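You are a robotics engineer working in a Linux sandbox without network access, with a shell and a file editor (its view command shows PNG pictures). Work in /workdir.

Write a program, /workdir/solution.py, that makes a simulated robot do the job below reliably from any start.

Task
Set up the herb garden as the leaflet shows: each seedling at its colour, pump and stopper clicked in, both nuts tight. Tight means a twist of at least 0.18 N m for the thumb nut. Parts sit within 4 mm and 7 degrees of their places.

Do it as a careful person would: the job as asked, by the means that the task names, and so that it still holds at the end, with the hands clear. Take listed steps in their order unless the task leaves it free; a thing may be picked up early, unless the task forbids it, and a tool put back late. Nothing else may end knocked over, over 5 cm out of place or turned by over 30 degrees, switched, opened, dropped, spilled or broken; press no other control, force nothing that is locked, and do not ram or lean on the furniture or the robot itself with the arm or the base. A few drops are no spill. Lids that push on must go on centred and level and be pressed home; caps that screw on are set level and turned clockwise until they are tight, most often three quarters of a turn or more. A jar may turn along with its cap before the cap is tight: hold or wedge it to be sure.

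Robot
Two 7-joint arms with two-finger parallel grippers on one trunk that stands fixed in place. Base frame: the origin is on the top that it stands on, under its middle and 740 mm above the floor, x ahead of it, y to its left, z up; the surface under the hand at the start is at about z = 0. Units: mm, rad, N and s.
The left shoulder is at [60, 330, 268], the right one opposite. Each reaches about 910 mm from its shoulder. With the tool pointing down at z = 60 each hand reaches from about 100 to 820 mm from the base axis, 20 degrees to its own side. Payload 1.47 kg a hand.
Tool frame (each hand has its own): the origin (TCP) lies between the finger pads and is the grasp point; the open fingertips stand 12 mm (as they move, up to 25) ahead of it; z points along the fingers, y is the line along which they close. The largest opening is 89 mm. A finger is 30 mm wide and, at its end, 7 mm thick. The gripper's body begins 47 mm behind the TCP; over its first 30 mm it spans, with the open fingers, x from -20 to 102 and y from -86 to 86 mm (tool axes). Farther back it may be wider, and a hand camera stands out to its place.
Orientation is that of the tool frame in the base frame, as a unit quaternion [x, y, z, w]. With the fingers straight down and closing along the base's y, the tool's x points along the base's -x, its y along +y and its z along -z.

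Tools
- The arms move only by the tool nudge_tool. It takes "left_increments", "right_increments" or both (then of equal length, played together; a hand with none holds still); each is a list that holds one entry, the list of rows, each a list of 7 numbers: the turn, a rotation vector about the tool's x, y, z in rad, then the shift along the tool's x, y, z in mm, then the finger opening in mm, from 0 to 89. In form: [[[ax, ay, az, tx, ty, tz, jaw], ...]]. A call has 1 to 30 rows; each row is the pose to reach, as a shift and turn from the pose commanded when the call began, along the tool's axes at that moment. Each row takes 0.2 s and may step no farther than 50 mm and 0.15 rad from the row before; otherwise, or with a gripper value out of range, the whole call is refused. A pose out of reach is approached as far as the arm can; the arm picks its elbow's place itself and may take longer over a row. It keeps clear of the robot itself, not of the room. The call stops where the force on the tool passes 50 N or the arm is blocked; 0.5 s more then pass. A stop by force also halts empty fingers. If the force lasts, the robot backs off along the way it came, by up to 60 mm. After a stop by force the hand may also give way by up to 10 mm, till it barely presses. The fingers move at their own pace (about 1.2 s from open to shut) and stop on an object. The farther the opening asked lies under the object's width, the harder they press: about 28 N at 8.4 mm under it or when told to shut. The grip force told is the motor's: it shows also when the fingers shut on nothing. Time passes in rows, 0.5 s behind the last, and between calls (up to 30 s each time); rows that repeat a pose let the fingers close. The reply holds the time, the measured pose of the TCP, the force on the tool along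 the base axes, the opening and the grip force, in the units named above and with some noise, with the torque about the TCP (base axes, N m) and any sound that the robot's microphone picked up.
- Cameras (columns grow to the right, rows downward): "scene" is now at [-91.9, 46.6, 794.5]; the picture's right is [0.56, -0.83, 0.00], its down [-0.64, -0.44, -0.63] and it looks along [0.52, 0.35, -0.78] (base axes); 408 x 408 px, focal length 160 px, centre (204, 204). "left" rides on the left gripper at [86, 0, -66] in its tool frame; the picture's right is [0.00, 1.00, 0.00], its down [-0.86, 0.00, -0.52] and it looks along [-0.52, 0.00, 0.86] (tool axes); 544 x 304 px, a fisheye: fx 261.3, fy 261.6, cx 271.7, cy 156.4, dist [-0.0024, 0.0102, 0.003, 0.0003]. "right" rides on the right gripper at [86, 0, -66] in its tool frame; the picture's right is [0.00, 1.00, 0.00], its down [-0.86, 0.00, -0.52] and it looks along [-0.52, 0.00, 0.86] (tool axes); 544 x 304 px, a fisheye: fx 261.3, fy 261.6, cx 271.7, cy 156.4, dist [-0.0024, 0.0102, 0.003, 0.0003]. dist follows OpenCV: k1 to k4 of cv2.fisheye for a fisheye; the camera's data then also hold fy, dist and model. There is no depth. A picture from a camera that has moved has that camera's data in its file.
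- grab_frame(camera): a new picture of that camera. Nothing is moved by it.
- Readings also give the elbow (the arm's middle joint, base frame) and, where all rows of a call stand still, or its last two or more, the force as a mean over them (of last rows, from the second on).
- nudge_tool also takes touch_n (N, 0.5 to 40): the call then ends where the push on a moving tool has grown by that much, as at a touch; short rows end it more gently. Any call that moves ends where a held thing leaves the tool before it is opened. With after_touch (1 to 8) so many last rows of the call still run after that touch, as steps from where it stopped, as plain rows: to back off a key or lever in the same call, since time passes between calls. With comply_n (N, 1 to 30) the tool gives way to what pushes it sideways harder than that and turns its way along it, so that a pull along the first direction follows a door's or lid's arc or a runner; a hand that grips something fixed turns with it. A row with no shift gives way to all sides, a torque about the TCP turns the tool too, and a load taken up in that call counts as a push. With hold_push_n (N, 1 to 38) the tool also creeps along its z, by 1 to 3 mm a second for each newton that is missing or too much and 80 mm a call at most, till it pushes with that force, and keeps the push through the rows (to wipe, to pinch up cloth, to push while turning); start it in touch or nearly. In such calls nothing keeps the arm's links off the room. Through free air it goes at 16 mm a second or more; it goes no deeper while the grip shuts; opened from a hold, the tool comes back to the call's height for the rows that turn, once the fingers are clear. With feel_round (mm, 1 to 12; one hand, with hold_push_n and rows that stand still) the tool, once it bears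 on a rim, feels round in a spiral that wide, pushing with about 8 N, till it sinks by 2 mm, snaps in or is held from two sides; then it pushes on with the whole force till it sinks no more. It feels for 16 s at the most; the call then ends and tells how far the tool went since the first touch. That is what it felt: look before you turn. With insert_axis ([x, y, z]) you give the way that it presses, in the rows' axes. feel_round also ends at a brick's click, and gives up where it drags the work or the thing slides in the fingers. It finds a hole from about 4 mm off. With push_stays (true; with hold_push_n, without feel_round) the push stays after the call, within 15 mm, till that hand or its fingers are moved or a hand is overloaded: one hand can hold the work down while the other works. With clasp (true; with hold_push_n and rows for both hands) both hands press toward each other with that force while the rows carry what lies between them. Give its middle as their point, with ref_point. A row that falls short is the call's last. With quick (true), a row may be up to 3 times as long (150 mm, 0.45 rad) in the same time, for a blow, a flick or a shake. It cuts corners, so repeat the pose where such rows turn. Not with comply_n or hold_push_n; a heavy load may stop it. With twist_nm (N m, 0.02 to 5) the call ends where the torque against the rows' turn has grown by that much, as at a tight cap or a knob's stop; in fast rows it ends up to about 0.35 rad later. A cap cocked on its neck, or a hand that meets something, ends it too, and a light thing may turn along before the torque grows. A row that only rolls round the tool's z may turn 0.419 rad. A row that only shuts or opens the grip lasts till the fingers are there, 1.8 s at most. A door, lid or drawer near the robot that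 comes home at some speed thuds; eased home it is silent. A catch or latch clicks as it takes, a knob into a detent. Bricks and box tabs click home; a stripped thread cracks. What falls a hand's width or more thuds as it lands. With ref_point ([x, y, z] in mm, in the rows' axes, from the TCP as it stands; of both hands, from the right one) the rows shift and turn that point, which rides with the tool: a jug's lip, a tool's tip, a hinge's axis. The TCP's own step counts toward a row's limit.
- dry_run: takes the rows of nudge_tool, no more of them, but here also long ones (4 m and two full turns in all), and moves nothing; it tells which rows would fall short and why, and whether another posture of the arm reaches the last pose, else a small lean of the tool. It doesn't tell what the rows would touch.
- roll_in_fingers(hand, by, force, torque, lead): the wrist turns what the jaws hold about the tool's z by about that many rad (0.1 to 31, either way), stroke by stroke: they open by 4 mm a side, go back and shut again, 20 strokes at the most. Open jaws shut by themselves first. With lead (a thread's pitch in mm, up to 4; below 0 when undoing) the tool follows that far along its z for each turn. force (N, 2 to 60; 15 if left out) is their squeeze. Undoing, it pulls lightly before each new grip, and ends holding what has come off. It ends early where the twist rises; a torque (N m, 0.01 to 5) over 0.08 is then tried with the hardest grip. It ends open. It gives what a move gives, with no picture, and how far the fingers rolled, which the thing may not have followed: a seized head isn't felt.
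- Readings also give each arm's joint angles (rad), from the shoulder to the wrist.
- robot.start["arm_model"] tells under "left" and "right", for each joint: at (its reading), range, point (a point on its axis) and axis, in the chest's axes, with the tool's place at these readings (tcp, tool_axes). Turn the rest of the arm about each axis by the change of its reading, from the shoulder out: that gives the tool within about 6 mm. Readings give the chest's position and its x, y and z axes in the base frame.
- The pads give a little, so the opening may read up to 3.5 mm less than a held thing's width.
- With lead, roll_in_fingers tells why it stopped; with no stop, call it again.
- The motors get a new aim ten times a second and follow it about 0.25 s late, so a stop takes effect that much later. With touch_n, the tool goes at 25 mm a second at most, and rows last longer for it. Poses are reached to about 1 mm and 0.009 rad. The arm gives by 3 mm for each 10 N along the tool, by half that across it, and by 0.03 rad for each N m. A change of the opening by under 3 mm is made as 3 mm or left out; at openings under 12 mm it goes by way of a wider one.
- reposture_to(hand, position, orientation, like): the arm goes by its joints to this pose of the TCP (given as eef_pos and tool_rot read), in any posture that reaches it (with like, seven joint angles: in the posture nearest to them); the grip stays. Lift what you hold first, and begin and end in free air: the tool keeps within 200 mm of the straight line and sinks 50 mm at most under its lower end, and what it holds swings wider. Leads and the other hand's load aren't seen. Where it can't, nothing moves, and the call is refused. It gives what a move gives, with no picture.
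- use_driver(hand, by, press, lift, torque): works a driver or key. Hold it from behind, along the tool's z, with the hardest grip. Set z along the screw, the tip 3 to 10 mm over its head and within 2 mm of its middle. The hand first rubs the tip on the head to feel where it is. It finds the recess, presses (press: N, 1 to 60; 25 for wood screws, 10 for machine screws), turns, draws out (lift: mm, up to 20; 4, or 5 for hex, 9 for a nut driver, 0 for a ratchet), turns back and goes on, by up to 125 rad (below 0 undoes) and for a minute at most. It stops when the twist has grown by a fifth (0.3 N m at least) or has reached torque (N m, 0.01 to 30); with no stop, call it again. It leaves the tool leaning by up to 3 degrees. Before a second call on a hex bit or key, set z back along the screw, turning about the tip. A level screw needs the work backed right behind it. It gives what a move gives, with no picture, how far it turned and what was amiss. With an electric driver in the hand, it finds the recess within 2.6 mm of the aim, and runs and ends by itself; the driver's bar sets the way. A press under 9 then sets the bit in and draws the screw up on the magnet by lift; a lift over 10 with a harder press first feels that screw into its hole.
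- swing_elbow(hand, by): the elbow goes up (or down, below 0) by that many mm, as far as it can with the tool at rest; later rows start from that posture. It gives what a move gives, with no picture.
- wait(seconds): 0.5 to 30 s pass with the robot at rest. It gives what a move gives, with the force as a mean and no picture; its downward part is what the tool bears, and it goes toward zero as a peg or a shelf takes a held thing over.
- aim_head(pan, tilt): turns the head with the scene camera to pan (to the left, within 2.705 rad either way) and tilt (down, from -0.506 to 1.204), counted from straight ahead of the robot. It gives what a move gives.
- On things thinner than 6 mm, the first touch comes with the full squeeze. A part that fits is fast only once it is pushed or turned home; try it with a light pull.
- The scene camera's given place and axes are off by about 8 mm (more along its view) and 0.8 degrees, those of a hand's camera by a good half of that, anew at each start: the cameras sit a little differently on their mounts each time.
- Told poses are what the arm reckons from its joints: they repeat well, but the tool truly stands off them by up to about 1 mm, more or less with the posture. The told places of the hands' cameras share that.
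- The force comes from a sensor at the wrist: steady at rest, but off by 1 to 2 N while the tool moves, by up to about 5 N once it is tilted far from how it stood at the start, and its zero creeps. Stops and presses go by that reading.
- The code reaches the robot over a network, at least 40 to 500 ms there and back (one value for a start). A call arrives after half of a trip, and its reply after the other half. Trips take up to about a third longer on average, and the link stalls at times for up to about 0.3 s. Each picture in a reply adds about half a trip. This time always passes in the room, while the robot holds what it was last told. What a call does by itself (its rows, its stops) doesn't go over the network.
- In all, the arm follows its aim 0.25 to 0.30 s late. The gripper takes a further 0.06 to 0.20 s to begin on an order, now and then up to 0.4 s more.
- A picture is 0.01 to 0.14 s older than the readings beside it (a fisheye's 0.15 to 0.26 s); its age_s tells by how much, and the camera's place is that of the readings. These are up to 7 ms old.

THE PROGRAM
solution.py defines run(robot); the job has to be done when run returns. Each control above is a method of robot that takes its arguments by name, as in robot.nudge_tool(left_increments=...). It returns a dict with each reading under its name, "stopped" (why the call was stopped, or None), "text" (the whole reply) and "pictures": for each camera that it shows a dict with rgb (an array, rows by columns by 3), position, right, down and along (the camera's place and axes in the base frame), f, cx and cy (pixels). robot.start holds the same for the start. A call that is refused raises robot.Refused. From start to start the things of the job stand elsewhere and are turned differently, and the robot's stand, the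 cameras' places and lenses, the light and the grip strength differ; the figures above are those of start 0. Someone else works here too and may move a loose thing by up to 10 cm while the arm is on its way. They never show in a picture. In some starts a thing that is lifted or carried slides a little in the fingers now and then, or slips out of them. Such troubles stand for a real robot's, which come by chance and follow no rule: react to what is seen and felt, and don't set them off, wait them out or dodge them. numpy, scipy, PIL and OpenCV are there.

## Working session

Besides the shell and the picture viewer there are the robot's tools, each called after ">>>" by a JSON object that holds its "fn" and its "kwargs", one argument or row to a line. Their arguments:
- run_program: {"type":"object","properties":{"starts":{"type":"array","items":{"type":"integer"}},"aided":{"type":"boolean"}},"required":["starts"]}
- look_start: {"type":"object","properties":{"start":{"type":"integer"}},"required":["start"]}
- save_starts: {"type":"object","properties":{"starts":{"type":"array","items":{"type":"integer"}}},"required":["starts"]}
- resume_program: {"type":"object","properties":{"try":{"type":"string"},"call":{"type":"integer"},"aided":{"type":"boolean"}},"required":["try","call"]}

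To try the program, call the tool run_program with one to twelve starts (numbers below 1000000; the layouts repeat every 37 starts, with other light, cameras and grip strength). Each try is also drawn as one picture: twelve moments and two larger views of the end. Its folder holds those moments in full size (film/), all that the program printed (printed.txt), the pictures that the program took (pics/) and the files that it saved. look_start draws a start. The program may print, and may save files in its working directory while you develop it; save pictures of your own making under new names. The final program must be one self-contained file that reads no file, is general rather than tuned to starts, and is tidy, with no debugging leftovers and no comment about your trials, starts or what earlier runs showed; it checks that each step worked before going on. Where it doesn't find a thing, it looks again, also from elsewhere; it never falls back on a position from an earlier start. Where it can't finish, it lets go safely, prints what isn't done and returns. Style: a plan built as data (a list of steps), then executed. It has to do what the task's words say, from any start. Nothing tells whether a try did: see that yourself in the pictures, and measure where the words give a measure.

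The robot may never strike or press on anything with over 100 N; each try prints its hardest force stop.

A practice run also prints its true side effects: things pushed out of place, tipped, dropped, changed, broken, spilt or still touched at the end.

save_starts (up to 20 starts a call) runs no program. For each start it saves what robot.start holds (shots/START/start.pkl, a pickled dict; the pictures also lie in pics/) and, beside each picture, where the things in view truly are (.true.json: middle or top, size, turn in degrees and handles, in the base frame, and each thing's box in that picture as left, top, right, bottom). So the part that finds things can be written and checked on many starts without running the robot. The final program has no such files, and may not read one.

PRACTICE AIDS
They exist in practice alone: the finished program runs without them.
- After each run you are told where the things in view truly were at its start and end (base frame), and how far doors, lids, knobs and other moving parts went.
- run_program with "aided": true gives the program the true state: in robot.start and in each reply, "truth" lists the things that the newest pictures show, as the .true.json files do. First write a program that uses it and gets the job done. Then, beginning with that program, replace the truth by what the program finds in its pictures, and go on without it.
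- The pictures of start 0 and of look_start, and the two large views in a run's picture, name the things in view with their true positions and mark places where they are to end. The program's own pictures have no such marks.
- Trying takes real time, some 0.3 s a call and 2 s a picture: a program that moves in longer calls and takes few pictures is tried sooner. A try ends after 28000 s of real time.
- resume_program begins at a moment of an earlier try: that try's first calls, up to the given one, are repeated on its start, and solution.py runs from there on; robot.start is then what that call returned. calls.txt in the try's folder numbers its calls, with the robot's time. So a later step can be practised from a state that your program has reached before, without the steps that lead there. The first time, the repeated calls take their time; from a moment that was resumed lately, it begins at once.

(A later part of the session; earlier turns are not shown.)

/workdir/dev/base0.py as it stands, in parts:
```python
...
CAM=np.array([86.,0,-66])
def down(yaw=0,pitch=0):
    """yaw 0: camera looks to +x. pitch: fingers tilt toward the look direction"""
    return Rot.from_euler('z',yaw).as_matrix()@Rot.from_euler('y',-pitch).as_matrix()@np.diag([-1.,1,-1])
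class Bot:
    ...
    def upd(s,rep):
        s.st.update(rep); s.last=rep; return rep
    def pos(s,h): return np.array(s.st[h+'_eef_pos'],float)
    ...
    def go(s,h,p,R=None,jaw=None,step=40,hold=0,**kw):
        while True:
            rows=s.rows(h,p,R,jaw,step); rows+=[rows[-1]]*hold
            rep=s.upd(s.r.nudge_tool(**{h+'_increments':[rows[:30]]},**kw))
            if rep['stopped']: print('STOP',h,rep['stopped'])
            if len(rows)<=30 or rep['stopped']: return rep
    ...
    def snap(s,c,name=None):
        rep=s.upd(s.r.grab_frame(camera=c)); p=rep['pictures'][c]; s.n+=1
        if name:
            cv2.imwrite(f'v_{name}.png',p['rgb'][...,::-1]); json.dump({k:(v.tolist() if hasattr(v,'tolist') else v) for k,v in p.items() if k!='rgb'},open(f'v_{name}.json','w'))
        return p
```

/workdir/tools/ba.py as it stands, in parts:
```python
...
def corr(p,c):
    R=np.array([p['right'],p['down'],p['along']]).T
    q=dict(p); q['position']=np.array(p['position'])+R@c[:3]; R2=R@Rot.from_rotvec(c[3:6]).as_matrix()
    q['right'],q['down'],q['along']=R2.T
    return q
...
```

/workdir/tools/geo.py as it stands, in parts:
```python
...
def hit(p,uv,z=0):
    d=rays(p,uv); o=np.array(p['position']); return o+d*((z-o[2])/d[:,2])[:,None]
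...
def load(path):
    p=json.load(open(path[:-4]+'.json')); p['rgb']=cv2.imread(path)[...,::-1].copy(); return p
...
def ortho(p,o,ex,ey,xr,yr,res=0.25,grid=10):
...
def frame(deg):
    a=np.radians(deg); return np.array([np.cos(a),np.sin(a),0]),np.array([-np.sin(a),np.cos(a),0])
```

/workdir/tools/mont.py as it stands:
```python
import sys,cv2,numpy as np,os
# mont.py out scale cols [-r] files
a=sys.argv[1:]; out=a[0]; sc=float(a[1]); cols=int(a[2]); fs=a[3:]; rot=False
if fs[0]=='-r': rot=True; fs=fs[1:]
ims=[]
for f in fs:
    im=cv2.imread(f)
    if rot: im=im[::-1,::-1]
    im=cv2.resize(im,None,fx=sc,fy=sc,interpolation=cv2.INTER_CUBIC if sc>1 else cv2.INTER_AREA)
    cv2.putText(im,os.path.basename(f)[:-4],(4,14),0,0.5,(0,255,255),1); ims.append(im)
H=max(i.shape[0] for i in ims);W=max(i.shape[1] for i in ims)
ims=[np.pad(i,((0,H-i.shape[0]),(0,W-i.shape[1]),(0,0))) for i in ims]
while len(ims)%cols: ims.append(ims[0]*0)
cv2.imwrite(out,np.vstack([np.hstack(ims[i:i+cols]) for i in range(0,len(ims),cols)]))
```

View /workdir/pics/m.png

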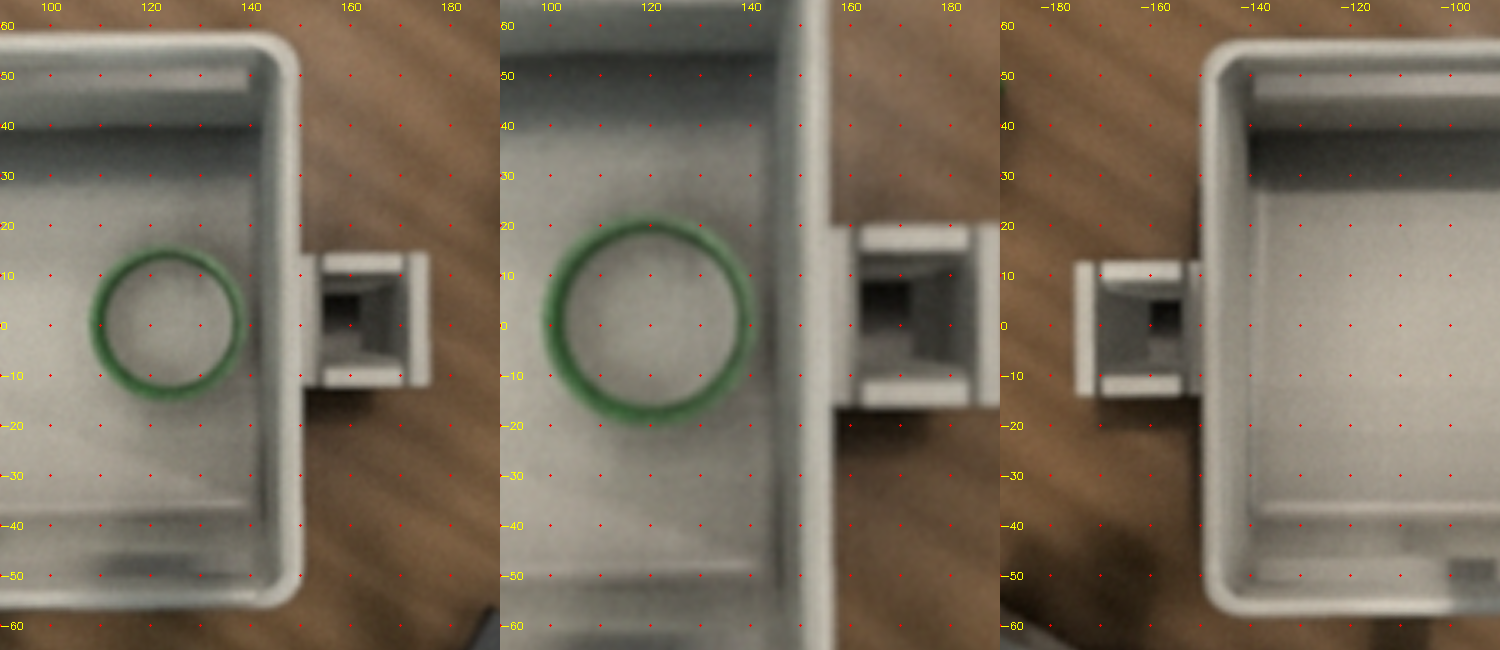

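```bash
cd /workdir; cat > dev/kin0.py <<'E'
def turn_about(axis, angle):
    x, y, z = axis
    k = np.array([[0, -z, y], [z, 0, -x], [-y, x, 0.]])
    a = np.asarray(angle)[..., None, None]
    return np.eye(3) + np.sin(a) * k + (1 - np.cos(a)) * (k @ k)

class Chain:
    def __init__(self, start, side):
        m = start['arm_model'][side]
        axes = np.array(start['chest axes']).T
        origin = np.array(start['chest position'])
        self.axis = np.array(m['axis']) @ axes.T
        self.axis /= np.linalg.norm(self.axis, axis=1)[:, None]
        self.point = np.array(m['point']) @ axes.T + origin
        self.tcp = axes @ m['tcp'] + origin
        self.tool = Rot.from_matrix(axes @ np.array(m['tool_axes']).T).as_matrix()
        self.low, self.high = np.array(m['range']).T
        R, t = self.links(-np.array(m['at'])[None])
        self.axis = np.einsum('jab,jb->ja', R[0], self.axis)
        self.point = np.einsum('jab,jb->ja', R[0], self.point) + t[0]
        self.tcp = R[0, 6] @ self.tcp + t[0, 6]
        self.tool = R[0, 6] @ self.tool
        self.sign = np.sign(self.axis[0, 2])
    def links(self, q):
        R, t = np.tile(np.eye(3), (len(q), 1, 1)), np.zeros((len(q), 3))
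        Rs, ts = [], []
        for j in range(7):
            r = turn_about(self.axis[j], q[:, j])
            t = t + np.einsum('nab,nb->na', R, self.point[j] - r @ self.point[j])
            R = R @ r
            Rs.append(R); ts.append(t)
        return np.stack(Rs, 1), np.stack(ts, 1)
    def pose(self, q):
        R, t = self.links(np.atleast_2d(q))
        return R[:, 6] @ self.tcp + t[:, 6], R[:, 6] @ self.tool
    def solve(self, p, Rt, q, rounds=25):
        q = np.array(np.atleast_2d(q), float); free=[0,1,3,4,5,6]
        for _ in range(rounds):
            R, t = self.links(q)
            tcp = R[:, 6] @ self.tcp + t[:, 6]
            err = np.hstack([(p - tcp) / 300, Rot.from_matrix(Rt @ (R[:, 6] @ self.tool).transpose(0, 2, 1)).as_rotvec()])
            size = np.linalg.norm(err, axis=1)
            if size.max() < 1e-4: break
            ax = np.einsum('njab,jb->nja', R, self.axis)
            pt = np.einsum('njab,jb->nja', R, self.point) + t
            J = np.concatenate([np.cross(ax, tcp[:, None] - pt) / 300, ax], 2)[:, free]
            step = np.linalg.solve(J @ J.transpose(0, 2, 1) + 1e-4 * np.eye(6), J @ err[..., None])[..., 0]
            q[:, free] += step / np.maximum(1, np.abs(step).max(1) / 0.5)[:, None]
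        q[:,6]=(q[:,6]+np.pi)%(2*np.pi)-np.pi
        return q, (size < 1e-3) & np.all((q > self.low + 0.02) & (q < self.high - 0.02), 1)
    def guess(self,p,Rt,j3=0):
        d=np.asarray(p)-self.point[0]; b=np.arctan2(d[1],d[0])
        yaw=np.arctan2(Rt[1,1],Rt[0,1])-np.pi/2
        return np.array([self.sign*b-j3,0,j3,2.0,0,1.2,self.sign*(b-yaw+np.pi)])
E
python3 - <<'E'
exec(open('dev/base0.py').read()); exec(open('dev/kin0.py').read())
np.set_printoptions(suppress=True,precision=3)
for s in (0,5):
  st=pickle.load(open(f'shots/{s}/start.pkl','rb'))
  for h in('left','right'):
    c=Chain(st,h); print(c.axis.round(3).tolist(),c.point.round(1).tolist(),c.tcp,c.tool.round(2).tolist(),sep='\n')
    p,R=c.pose(st[h+'_joint angles']); print(p,st[h+'_eef_pos'])
    g=c.guess(p[0],R[0]); print(g,c.solve(p[0],R[0],g))
E
```

```text
[[0.0, 0.0, -1.0], [0.0, 1.0, 0.0], [-0.0, 0.0, -1.0], [0.0, 1.0, 0.0], [-0.0, 0.0, -1.0], [0.0, 1.0, 0.0], [-0.0, 0.0, -1.0]]
[[60.1, 329.9, 267.9], [60.1, 329.9, 267.9], [60.1, 329.9, 560.9], [112.6, 329.9, 560.9], [35.1, 329.9, 903.4], [35.1, 329.9, 903.4], [-40.9, 329.9, 1000.5]]
[ -40.937  329.851 1150.284]
[[-1.0, -0.0, 0.0], [0.0, -1.0, -0.0], [0.0, -0.0, 1.0]]
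[[ 68.221 730.653 306.732]] [68.1, 730.4, 306.9]
[-1.55   0.     0.     2.     0.     1.2   -4.692] (array([[-1.551, -0.265,  0.   ,  2.089, -0.   ,  1.318,  1.591]]), array([ True]))
[[0.0, 0.0, 1.0], [0.0, 1.0, 0.0], [0.0, 0.0, 1.0], [0.0, 1.0, -0.0], [0.0, 0.0, 1.0], [0.0, 1.0, -0.0], [0.0, 0.0, 1.0]]
[[59.9, -330.1, 267.9], [59.9, -330.1, 267.9], [59.9, -330.1, 561.0], [112.4, -330.1, 561.0], [35.0, -330.1, 903.5], [35.0, -330.1, 903.5], [-41.0, -330.1, 1000.5]]
[ -40.986 -330.005 1150.328]
[[-1.0, -0.0, 0.0], [0.0, -1.0, 0.0], [0.0, 0.0, 1.0]]
[[390.061  39.409 335.956]] [389.8, 39.4, 336.0]
[0.842 0.    0.    2.    0.    1.2   3.984] (array([[ 0.842,  0.058,  0.   ,  1.663, -0.001,  1.421, -2.298]]), array([ True]))
[[0.0, 0.0, -1.0], [0.0, 1.0, 0.0], [-0.0, 0.0, -1.0], [0.0, 1.0, -0.0], [0.0, 0.0, -1.0], [-0.0, 1.0, -0.0], [-0.0, -0.0, -1.0]]
[[60.3, 330.1, 268.0], [60.3, 330.1, 268.0], [60.3, 330.1, 561.0], [112.8, 330.1, 561.1], [35.4, 330.1, 903.7], [35.4, 330.1, 903.7], [-40.5, 330.1, 1000.6]]
[ -40.518  330.139 1150.445]
[[-1.0, -0.0, 0.0], [0.0, -1.0, 0.0], [0.0, 0.0, 1.0]]
[[437.021 151.872 275.655]] [437.1, 152.2, 275.9]
[ 0.442  0.     0.     2.     0.     1.2   -2.701] (array([[ 0.442, -0.203,  0.   ,  2.119, -0.   ,  1.226, -2.701]]), array([ True]))
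[[0.0, 0.0, 1.0], [0.0, 1.0, 0.0], [-0.0, -0.0, 1.0], [0.0, 1.0, 0.0], [-0.0, -0.0, 1.0], [0.0, 1.0, 0.0], [-0.0, -0.0, 1.0]]
[[60.1, -329.9, 268.0], [60.1, -329.9, 268.0], [60.2, -329.9, 561.1], [112.6, -330.0, 561.1], [35.1, -330.0, 903.6], [35.1, -330.0, 903.6], [-40.8, -330.0, 1000.6]]
[ -40.828 -330.057 1150.391]
[[-1.0, -0.0, -0.0], [0.0, -1.0, -0.0], [-0.0, -0.0, 1.0]]
[[ 421.006 -190.965  305.272]] [421.6, -191.6, 305.6]
[0.368 0.    0.    2.    0.    1.2   3.507] (array([[ 0.369, -0.315,  0.   ,  2.139, -0.002,  1.315, -2.774]]), array([ True]))
```

```bash
cd /workdir; cat >> dev/kin0.py <<'E'
class Bot2(Bot):
    def __init__(s,robot):
        super().__init__(robot); s.ch={h:Chain(robot.start,h) for h in('left','right')}
    def jump(s,h,p,R,j3=0):
        c=s.ch[h]; p=np.array(p,float); q,ok=c.solve(p,R,c.guess(p,R,j3)); t=s.st['time_s']; q0=np.array(s.st[h+'_joint angles'])
        try: rep=s.upd(s.r.reposture_to(hand=h,position=p.tolist(),orientation=Rot.from_matrix(R).as_quat().tolist(),like=q[0].tolist()))
        except s.r.Refused as e: print('REFUSED',h,p,q.round(2),ok,e); return False
        print('jump',h,p.round(0),ok,'q',q[0].round(2),'got',np.round(s.st[h+'_joint angles'],2),'dq',np.abs(q[0]-q0).max().round(2),'err',(s.pos(h)-p).round(1),'dt',round(s.st['time_s']-t,1),rep['stopped'])
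        return True
    def jlook(s,h,target,dist,yaw=0,pitch=0,name=None,ang=0.546):
        R=down(yaw,pitch); al=R@np.array([-np.sin(ang),0,np.cos(ang)])
        p=np.array(target)-al*dist-R@CAM
        s.jump(h,p,R); return s.snap(h,name)
    def grip(s,h,w,hold=0):
        return s.go(h,s.pos(h),None,w,hold=hold)
np.set_printoptions(suppress=True,precision=3,linewidth=200)
E
cat dev/base0.py dev/kin0.py > solution.py; cat >> solution.py <<'E'
def run(robot):
    b=Bot2(robot); D=np.radians
    b.jump('right',[400,-480,330],down(D(90)))
    print(b.last['text'])
    b.jump('left',[330,130,300],down(D(90)))
    b.jlook('right',[330,130,370],260,D(90),D(59),'g_back89')
    b.jump('left',[330,130,300],down(D(180))); b.snap('right','g_side89')
    b.jump('left',[330,130,300],down(D(270))); b.snap('right','g_front89')
    b.grip('left',35); b.snap('right','g_front35'); b.snap('left','own35')
    b.grip('left',15); b.snap('right','g_front15'); b.snap('left','own15')
    b.grip('left',0); b.snap('right','g_front0'); b.snap('left','own0'); print(b.last['text'])
    b.jump('left',[330,130,300],down(D(180))); b.snap('right','g_side0')
    b.jlook('right',[330,130,480],380,D(90),D(59),'g_far1')
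    b.jlook('right',[330,130,480],380,D(90),D(59),'g_far1')
    b.jump('left',[60+300,330,300],down(D(90))); b.snap('right','g_far2')
    b.jump('left',[60,330-300,300],down(D(180))); 
    b.jump('right',[400,-480,330],down(D(90)))
    for rows in ([[0,0,0,0,0,280,30]],[[0,0,0,0,150,200,30]],[[0,0,0,0,200,0,30],[0,0,0,0,200,250,30]],[[0,0,0,0,-200,0,30],[0,0,0,0,-200,250,30]],[[0,0,0,100,0,0,30],[0,0,0,100,0,250,30]]):
        r=robot.dry_run(left_increments=[rows]); print(rows,{k:v for k,v in r.items()})
    r=robot.aim_head(pan=0,tilt=0.6); print(r.keys(),r['pictures'].keys())
    b.jump('left',[60+300,330,300],down(D(90)))
    b.snap('scene','sc1')
E
```

```text
(no output)
```

>>> {"fn": "run_program", "kwargs": {
  "starts": [3],
  "aided": true
}}

```text
start 3: the program ran to its end; ended at 46 s after 35 calls; force stops 0; side effects: none; picture: runs/007_start3/film.png
truly, at the start (base frame, mm): herb garden tank middle [241.0, 78.0, 35.0], turned 120.0 degrees; planting deck middle [346.0, 347.0, 26.0], turned 1.0 degrees; net basket middle [58.0, -195.0, 26.0], turned -93.0 degrees; basil seedling middle [352.0, -355.0, 47.0], turned -90.0 degrees; net basket middle [394.0, -471.0, 26.0], turned -167.0 degrees; thyme seedling middle [244.0, -355.0, 47.0], turned -90.0 degrees; net basket middle [168.0, -217.0, 26.0], turned 27.0 degrees; mint seedling middle [515.0, -468.0, 43.0], turned 132.0 degrees; net basket middle [580.0, -257.0, 26.0], turned 104.0 degrees; sage seedling middle [292.0, -257.0, 43.0], turned 125.0 degrees; lamp post middle [352.0, 450.0, 115.0], turned -85.0 degrees; lamp post middle [416.0, 456.0, 115.0], turned -85.0 degrees; grow lamp middle [434.0, 89.0, 22.0], turned -90.0 degrees; water pump middle [308.0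, -150.0, 17.0], turned -31.0 degrees; thumb nut middle [480.0, -142.0, 10.0], turned -75.0 degrees; thumb nut middle [397.0, -159.0, 10.0], turned -21.0 degrees
truly, at the end (base frame, mm): herb garden tank middle [241.0, 78.0, 35.0], turned 120.0 degrees; planting deck middle [346.0, 347.0, 26.0], turned 1.0 degrees; net basket middle [58.0, -195.0, 26.0], turned -93.0 degrees; basil seedling middle [352.0, -355.0, 47.0], turned -90.0 degrees; net basket middle [394.0, -471.0, 26.0], turned -167.0 degrees; thyme seedling middle [244.0, -355.0, 47.0], turned -90.0 degrees; net basket middle [168.0, -217.0, 26.0], turned 27.0 degrees; mint seedling middle [515.0, -468.0, 43.0], turned 132.0 degrees; net basket middle [580.0, -257.0, 26.0], turned 104.0 degrees; sage seedling middle [292.0, -257.0, 43.0], turned 125.0 degrees; lamp post middle [352.0, 450.0, 115.0], turned -85.0 degrees; lamp post middle [416.0, 456.0, 115.0], turned -85.0 degrees; grow lamp middle [434.0, 89.0, 22.0], turned -90.0 degrees; water pump middle [308.0, -150.0, 17.0], turned -31.0 degrees; thumb nut middle [480.0, -142.0, 10.0], turned -75.0 degrees; thumb nut middle [397.0, -159.0, 10.0], turned -21.0 degrees
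.0, 26.0], 'size': [46.0, 46.0, 51.0], 'yaw': -93.0, 'tilt': 0, 'foot_top_z': [0.0, 51.0]}, {'name': 'basil seedling', 'centre': [352.0, -355.0, 47.0], 'size': [33.0, 33.0, 86.0], 'yaw': -90.0, 'tilt': 0, 'foot_top_z': [4.0, 90.0]}, {'name': 'net basket', 'centre': [394.0, -471.0, 26.0], 'size': [46.0, 46.0, 51.0], 'yaw': -167.0, 'tilt': 0, 'foot_top_z': [0.0, 51.0]}, {'name': 'thyme seedling', 'centre': [244.0, -355.0, 47.0], 'size': [33.0, 33.0, 86.0], 'yaw': -90.0, 'tilt': 0, 'foot_top_z': [4.0, 90.0]}, {'name': 'net basket', 'centre': [168.0, -217.0, 26.0], 'size': [46.0, 46.0, 51.0], 'yaw': 27.0, 'tilt': 0, 'foot_top_z': [0.0, 51.0]}, {'name': 'mint seedling', 'centre': [515.0, -468.0, 43.0], 'size': [33.0, 33.0, 86.0], 'yaw': 132.0, 'tilt': 0, 'foot_top_z': [0.0, 86.0]}, {'name': 'net basket', 'centre': [580.0, -257.0, 26.0], 'size': [46.0, 46.0, 51.0], 'yaw': 104.0, 'tilt': 0, 'foot_top_z': [0.0, 51.0]}, {'name': 'sage seedling', 'centre': [292.0, -257.0, 43.0], 'size': [33.0, 33.0, 86.0], 'yaw': 125.0, 'tilt': 0, 'foot_top_z': [0.0, 86.0]}, {'name': 'lamp post', 'centre': [352.0, 450.0, 115.0], 'size': [16.0, 16.0, 218.0], 'yaw': -85.0, 'tilt': 0, 'foot_top_z': [6.0, 224.0]}, {'name': 'lamp post', 'centre': [416.0, 456.0, 115.0], 'size': [16.0, 16.0, 218.0], 'yaw': -85.0, 'tilt': 0, 'foot_top_z': [6.0, 224.0]}, {'name': 'grow lamp', 'centre': [434.0, 89.0, 22.0], 'size': [360.0, 46.0, 16.0], 'yaw': -90.0, 'tilt': 0, 'foot_top_z': [14.0, 30.0]}, {'name': 'water pump', 'centre': [308.0, -150.0, 17.0], 'size': [34.0, 34.0, 46.0], 'yaw': -31.0, 'tilt': 90, 'foot_top_z': [0.0, 34.0]}, {'name': 'thumb nut', 'centre': [480.0, -142.0, 10.0], 'size': [28.0, 28.0, 19.0], 'yaw': -75.0, 'tilt': 0, 'foot_top_z': [0.0, 19.0]}, {'name': 'thumb nut', 'centre': [397.0, -159.0, 10.0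], 'size': [28.0, 28.0, 19.0], 'yaw': -21.0, 'tilt': 0, 'foot_top_z': [0.0, 19.0]}], 'pictures': {}}
dict_keys(['stopped', 'text', 'time_s', 'left_eef_pos', 'left_tool_rot', 'left_contact_force', 'left_moment', 'left_gripper_width', 'left_grip_force', 'left_joint angles', 'left_elbow', 'right_eef_pos', 'right_tool_rot', 'right_contact_force', 'right_moment', 'right_gripper_width', 'right_grip_force', 'right_joint angles', 'right_elbow', 'chest position', 'chest axes', 'head pan, tilt', 'truth', 'pictures']) dict_keys([])
jump left [360. 330. 300.] [ True] q [ 0.   -0.62  0.    2.38  0.    1.38 -1.57] got [ 0.02 -0.62 -0.02  2.38 -0.01  1.38 -1.56] dq 3.12 err [ 0.  -0.2  0.1] dt 7.4 None
```

```bash
cd /workdir; d=runs/007_start3; cut -c1-420 $d/printed.txt | grep -v -E '^(left_|right_|chest|head|time)'; python3 tools/mont.py pics/m.png 1.1 3 -r $d/v_g_*.png $d/v_own*.png
```

```text
jump right [ 400. -480.  330.] [ True] q [-0.42 -0.36  0.    2.11  0.    1.39  1.15] got [-0.42 -0.37  0.    2.11  0.    1.39  1.15] dq 1.67 err [-0.4  0.  -0.1] dt 2.7 None
jump left [330. 130. 300.] [ True] q [ 0.64 -0.49  0.    2.29  0.    1.34 -0.93] got [ 0.63 -0.49  0.01  2.3   0.    1.34 -0.93] dq 1.51 err [-0.2  0.1  0.1] dt 2.7 None
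jump right [330. -29. 408.] [ True] q [ 0.43 -0.66  0.    2.45  1.07  1.1   1.6 ] got [ 0.42 -0.66  0.01  2.44  1.07  1.1   1.6 ] dq 1.07 err [-0.5  0.   0.1] dt 2.1 None
jump left [330. 130. 300.] [ True] q [ 0.64 -0.49  0.    2.3   0.    1.34  0.64] got [ 0.61 -0.49  0.02  2.3   0.01  1.34  0.63] dq 1.57 err [-0.1 -0.1 -0.2] dt 3.2 None
jump left [330. 130. 300.] [ True] q [ 0.64 -0.49  0.    2.3   0.    1.34  2.21] got [ 0.62 -0.49  0.02  2.3   0.01  1.33  2.21] dq 1.58 err [-0.2  0.1 -0.4] dt 3.1 None
taken
jump left [330. 130. 300.] [ True] q [ 0.64 -0.49  0.    2.3   0.    1.34  0.64] got [ 0.62 -0.49  0.01  2.3   0.    1.34  0.63] dq 1.56 err [ 0.2  0.2 -0.4] dt 3.4 None
jump right [ 330. -149.  518.] [ True] q [-0.16 -0.65  0.    2.12  1.04  1.76  1.58] got [-0.14 -0.65 -0.01  2.12  1.03  1.75  1.58] dq 0.66 err [ 0.5 -0.1  0.1] dt 2.1 None
jump right [ 330. -149.  518.] [ True] q [-0.16 -0.65  0.    2.12  1.04  1.76  1.58] got [-0.14 -0.65 -0.01  2.12  1.03  1.75  1.58] dq 0.02 err [ 0.6  0.1 -0.3] dt 1.4 None
jump left [360. 330. 300.] [ True] q [ 0.   -0.62  0.    2.38  0.    1.38 -1.57] got [ 0.02 -0.62 -0.02  2.38 -0.01  1.38 -1.56] dq 2.2 err [ 0.3  0.3 -0.2] dt 3.8 None
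jump left [ 60.  30. 300.] [ True] q [ 1.57 -0.62  0.    2.38  0.    1.38  1.57] got [ 1.5  -0.62  0.05  2.38  0.03  1.38  1.55] dq 3.13 err [-0.1 -0.1 -0.4] dt 4.9 None
jump right [ 400. -480.  330.] [ True] q [-0.42 -0.36  0.    2.11  0.    1.39  1.15] got [-0.41 -0.36 -0.01  2.11  0.    1.39  1.16] dq 1.03 err [-0.4 -0.5 -0.5] dt 2.1 None
[[0, 0, 0, 0, 0, 280, 30]] {'stopped': None, 'text': "left hand would fall short: row 1 (row 1: the arm would meet the robot's body; short by 55.0 mm and 0.0 rad; no clear posture reaches the last pose from here; it does with the tool turned by [-0.367, 0.367, 0.0] rad about the base axes)", 'left hand would fall short': "row 1 (row 1: the arm would meet the robot's body; short by 55.0 mm and 0.0 rad; no clear postur
[[0, 0, 0, 0, 150, 200, 30]] {'stopped': None, 'text': 'every row is in reach', 'every row is in reach': '', 'truth': [{'name': 'herb garden tank', 'centre': [241.0, 78.0, 35.0], 'size': [356.0, 117.0, 70.0], 'yaw': 120.0, 'tilt': 0, 'foot_top_z': [0.0, 70.0]}, {'name': 'planting deck', 'centre': [346.0, 347.0, 26.0], 'size': [290.0, 106.0, 24.0], 'yaw': 1.0, 'tilt': 0, 'foot_top_z': [14.0, 38.0]}, {'name': 'net bask
[[0, 0, 0, 0, 200, 0, 30], [0, 0, 0, 0, 200, 250, 30]] {'stopped': None, 'text': 'left hand would fall short: row 1, 2 (row 1: the arm would meet the other arm; short by 31.0 mm and 0.0 rad; no clear posture reaches the last pose from here; it does with the tool turned by [0.0, -0.262, 0.0] rad about the base axes)', 'left hand would fall short': 'row 1, 2 (row 1: the arm would meet the other arm; short by 31.0 mm an
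[[0, 0, 0, 0, -200, 0, 30], [0, 0, 0, 0, -200, 250, 30]] {'stopped': None, 'text': "left hand would fall short: row 2 (row 2: the arm would meet the robot's body; short by 224.0 mm and 0.0 rad; no clear posture reaches the last pose from here; it does with the tool turned by [0.524, 0.0, 0.0] rad about the base axes)", 'left hand would fall short': "row 2 (row 2: the arm would meet the robot's body; short by 224.0 mm
[[0, 0, 0, 100, 0, 0, 30], [0, 0, 0, 100, 0, 250, 30]] {'stopped': None, 'text': 'every row is in reach', 'every row is in reach': '', 'truth': [{'name': 'herb garden tank', 'centre': [241.0, 78.0, 35.0], 'size': [356.0, 117.0, 70.0], 'yaw': 120.0, 'tilt': 0, 'foot_top_z': [0.0, 70.0]}, {'name': 'planting deck', 'centre': [346.0, 347.0, 26.0], 'size': [290.0, 106.0, 24.0], 'yaw': 1.0, 'tilt': 0, 'foot_top_z': [14.0, 
dict_keys(['stopped', 'text', 'time_s', 'left_eef_pos', 'left_tool_rot', 'left_contact_force', 'left_moment', 'left_gripper_width', 'left_grip_force', 'left_joint angles', 'left_elbow', 'right_eef_pos', 'right_tool_rot', 'right_contact_force', 'right_moment', 'right_gripper_width', 'right_grip_force', 'right_joint angles', 'right_elbow', 'chest position', 'chest axes', 'head pan, tilt', 'truth', 'pictures']) dict_key
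jump left [360. 330. 300.] [ True] q [ 0.   -0.62  0.    2.38  0.    1.38 -1.57] got [ 0.02 -0.62 -0.02  2.38 -0.01  1.38 -1.56] dq 3.12 err [ 0.  -0.2  0.1] dt 7.4 None
```

View /workdir/pics/m.png

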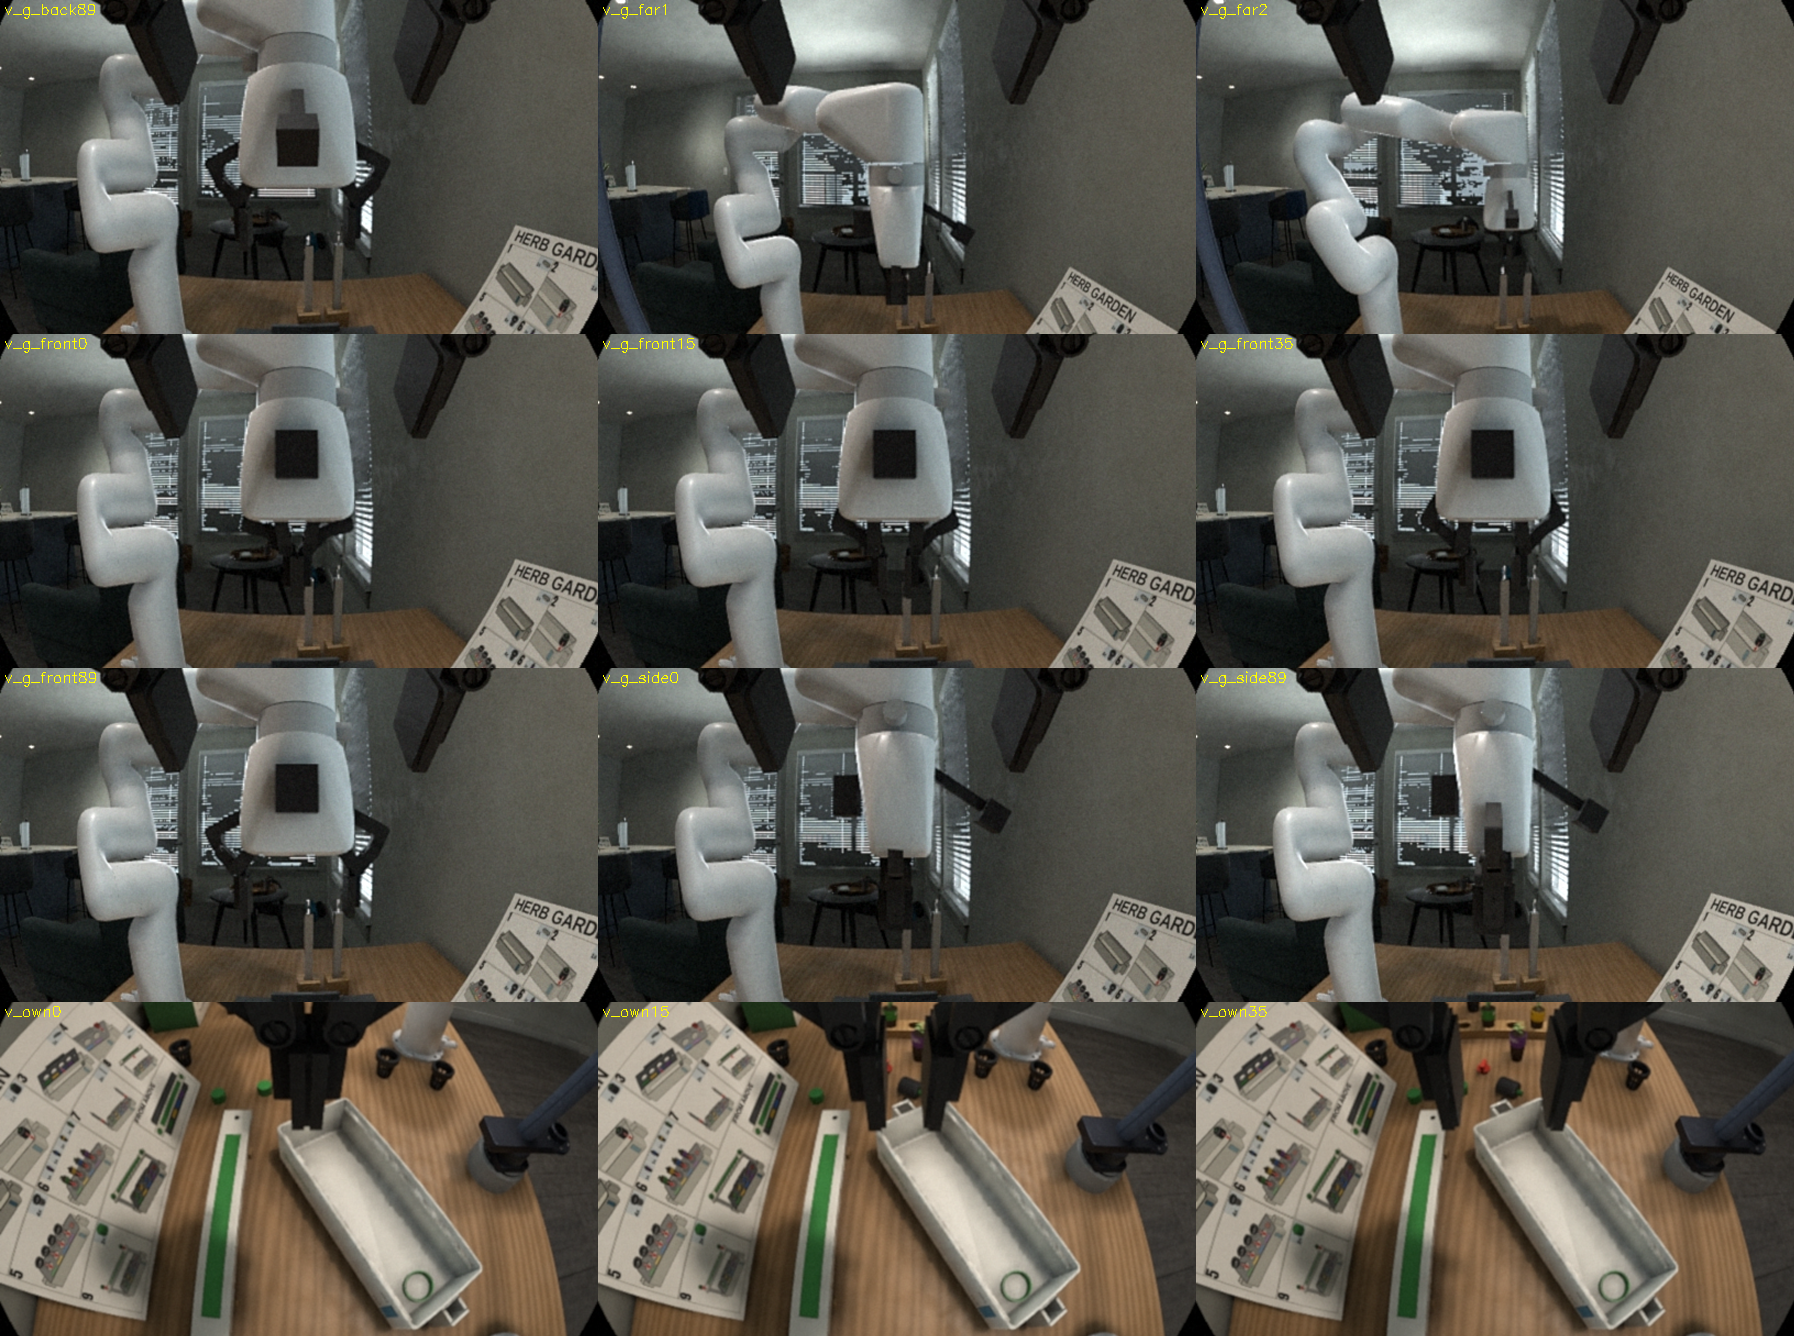

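```bash
cd /workdir; python3 - <<'E'
import sys; sys.path.insert(0,'/workdir/tools')
from ba import *
c=np.array([0.2,-1.34,-2.65,*np.radians([-0.18,-0.26,0.16])])
L=lambda n: corr(load(f'runs/007_start3/v_{n}.png'),c)
o=[330,130,300]; ex=[1,0,0]; ez=[0,0,1]
g=lambda im:(255*(im/255.)**0.55).astype(np.uint8)
a=[g(ortho(L(n),o,ex,ez,(-110,130),(-40,220),0.5,20)) for n in('g_front89','g_front35','g_front0','g_side89')]
b=[g(ortho(L('g_far1'),o,ex,ez,(-330,150),(-40,380),0.5*420/260*1.0,40))]
im=np.hstack(a); cv2.imwrite('pics/m.png',im)
b=g(ortho(L('g_far2'),[360,330,0],ex,ez,(-480,150),(0,680),1,50))
cv2.imwrite('pics/m2.png',b)
V=pickle.load(open('dev/views006.pkl','rb'))
ex,ey=frame(1)
a=g(ortho(V['post_2'],[346,347,18],ex,ey,(-155,155),(-60,130),0.25)); b=g(ortho(V['deck_4'],[346,347,18],ex,ey,(-155,155),(-60,60),0.25))
ex,ey=frame(-90)
l=g(ortho(V['lamp_all'],[434,89,30],ex,ey,(-120,190),(-30,30),0.25))
cv2.imwrite('pics/m3.png',np.vstack([a,b,l]))
E
```

```text
(no output)
```

View /workdir/pics/m.png

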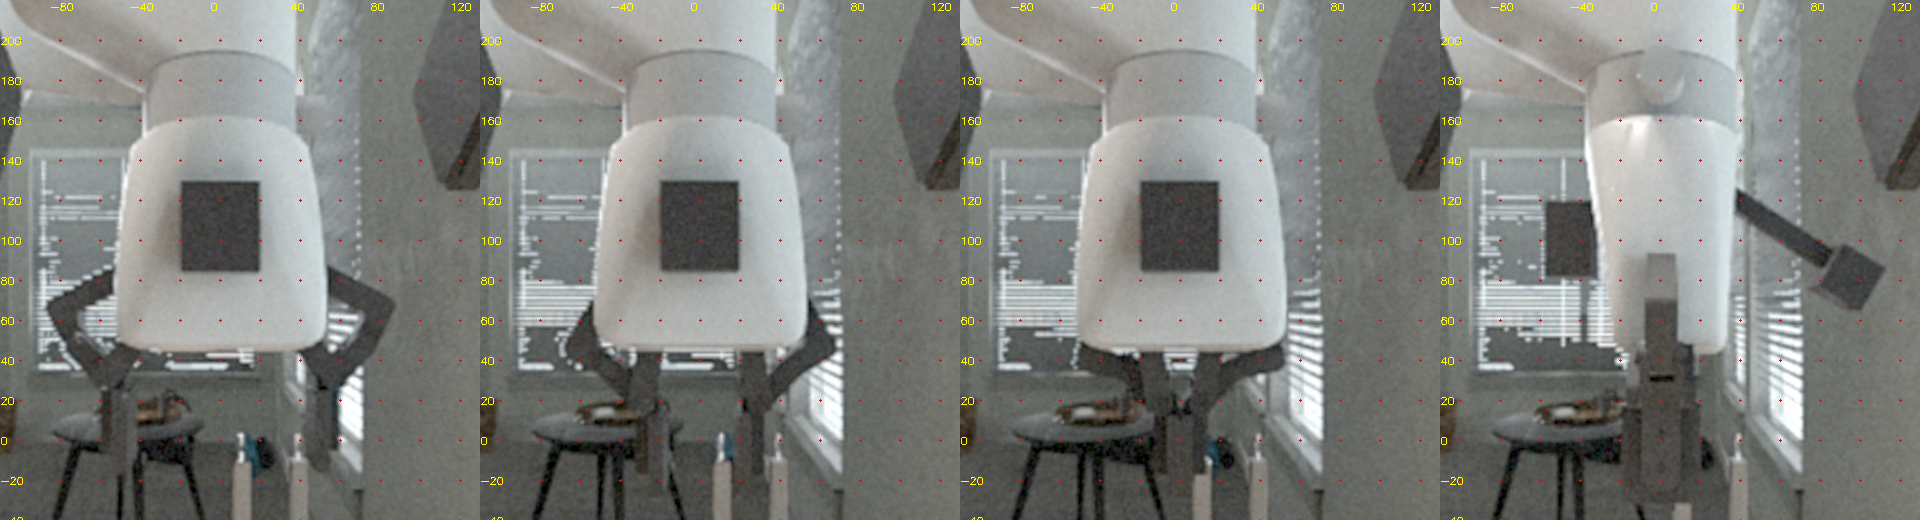

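View /workdir/pics/m2.png

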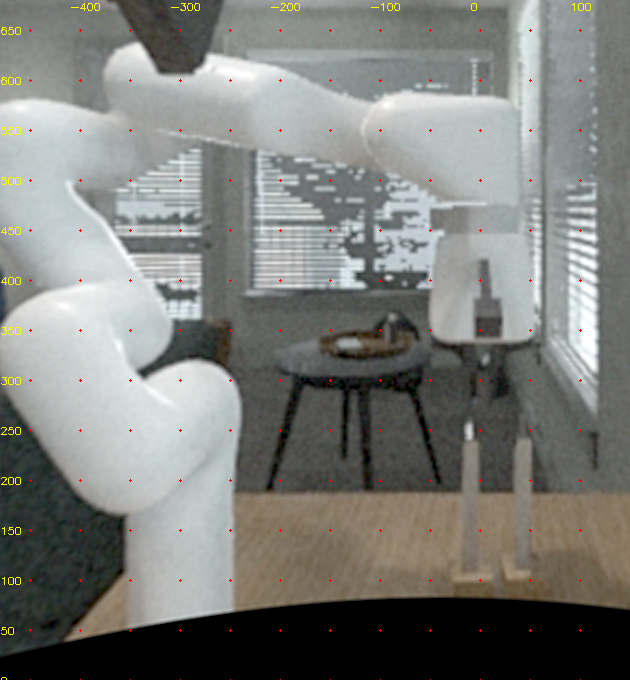

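View /workdir/pics/m3.png

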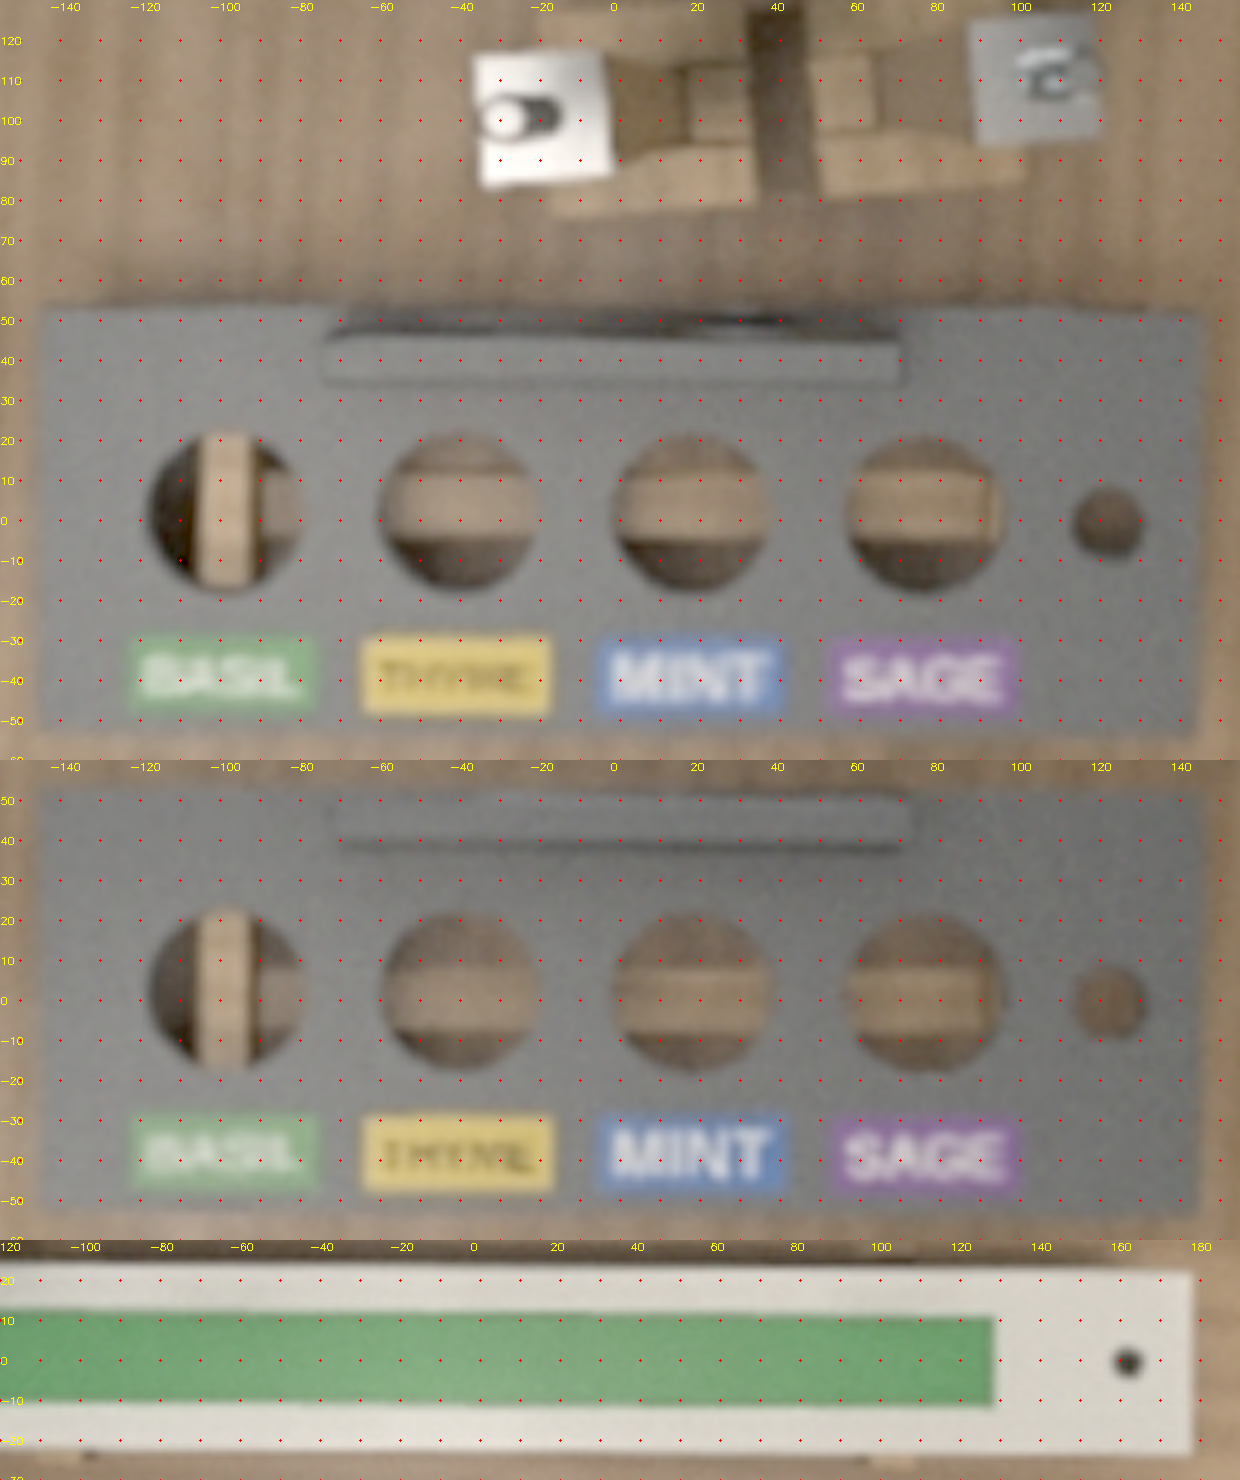

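```bash
cd /workdir; python3 - <<'E'
import sys; sys.path.insert(0,'/workdir/tools')
from geo import *
V=pickle.load(open('dev/views006.pkl','rb'))
g=lambda im:(255*(im/255.)**0.6).astype(np.uint8)
ez=[0,0,1]
ex,ey=frame(149)
a=[ortho(V['pump_1'],[308,-150,17],ex,ey,(-35,35),(-30,30),0.2)]
ex,ey=frame(0)
s=hit(V['nut_2'],[[317/1.7*1850/1820,(1181*1850/1820-1034)/1.7]],10)[0]; print(s)
a.append(ortho(V['nut_2'],[*s[:2],10],ex,ey,(-35,35),(-30,30),0.2))
a.append(ortho(V['nut_2'],[397,-159,19],ex,ey,(-35,35),(-30,30),0.2))
a.append(ortho(V['bask_1'],[394,-471,51],ex,ey,(-35,35),(-30,30),0.2))
b=[]
for n,c in(('pump_2',[*s[:2],0]),('bask_2',[394,-471,0]),('mint_1',[515,-468,0])):
    d=np.array(c)-V[n]['position']; e=np.array([d[1],-d[0],0]); e/=np.linalg.norm(e)
    b.append(ortho(V[n],c,e,ez,(-35,35),(-15,100),0.2))
d=np.array([352,450,0])-V['post_1']['position']; e=np.array([d[1],-d[0],0]); e/=np.linalg.norm(e)
b.append(ortho(V['post_1'],[352,450,0],e,ez,(-35,35),(125,240),0.2))
cv2.imwrite('pics/m.png',g(np.vstack([np.hstack(a),np.hstack(b)])))
E
```

```text
[ 358.34700507 -210.03356196   10.        ]
```

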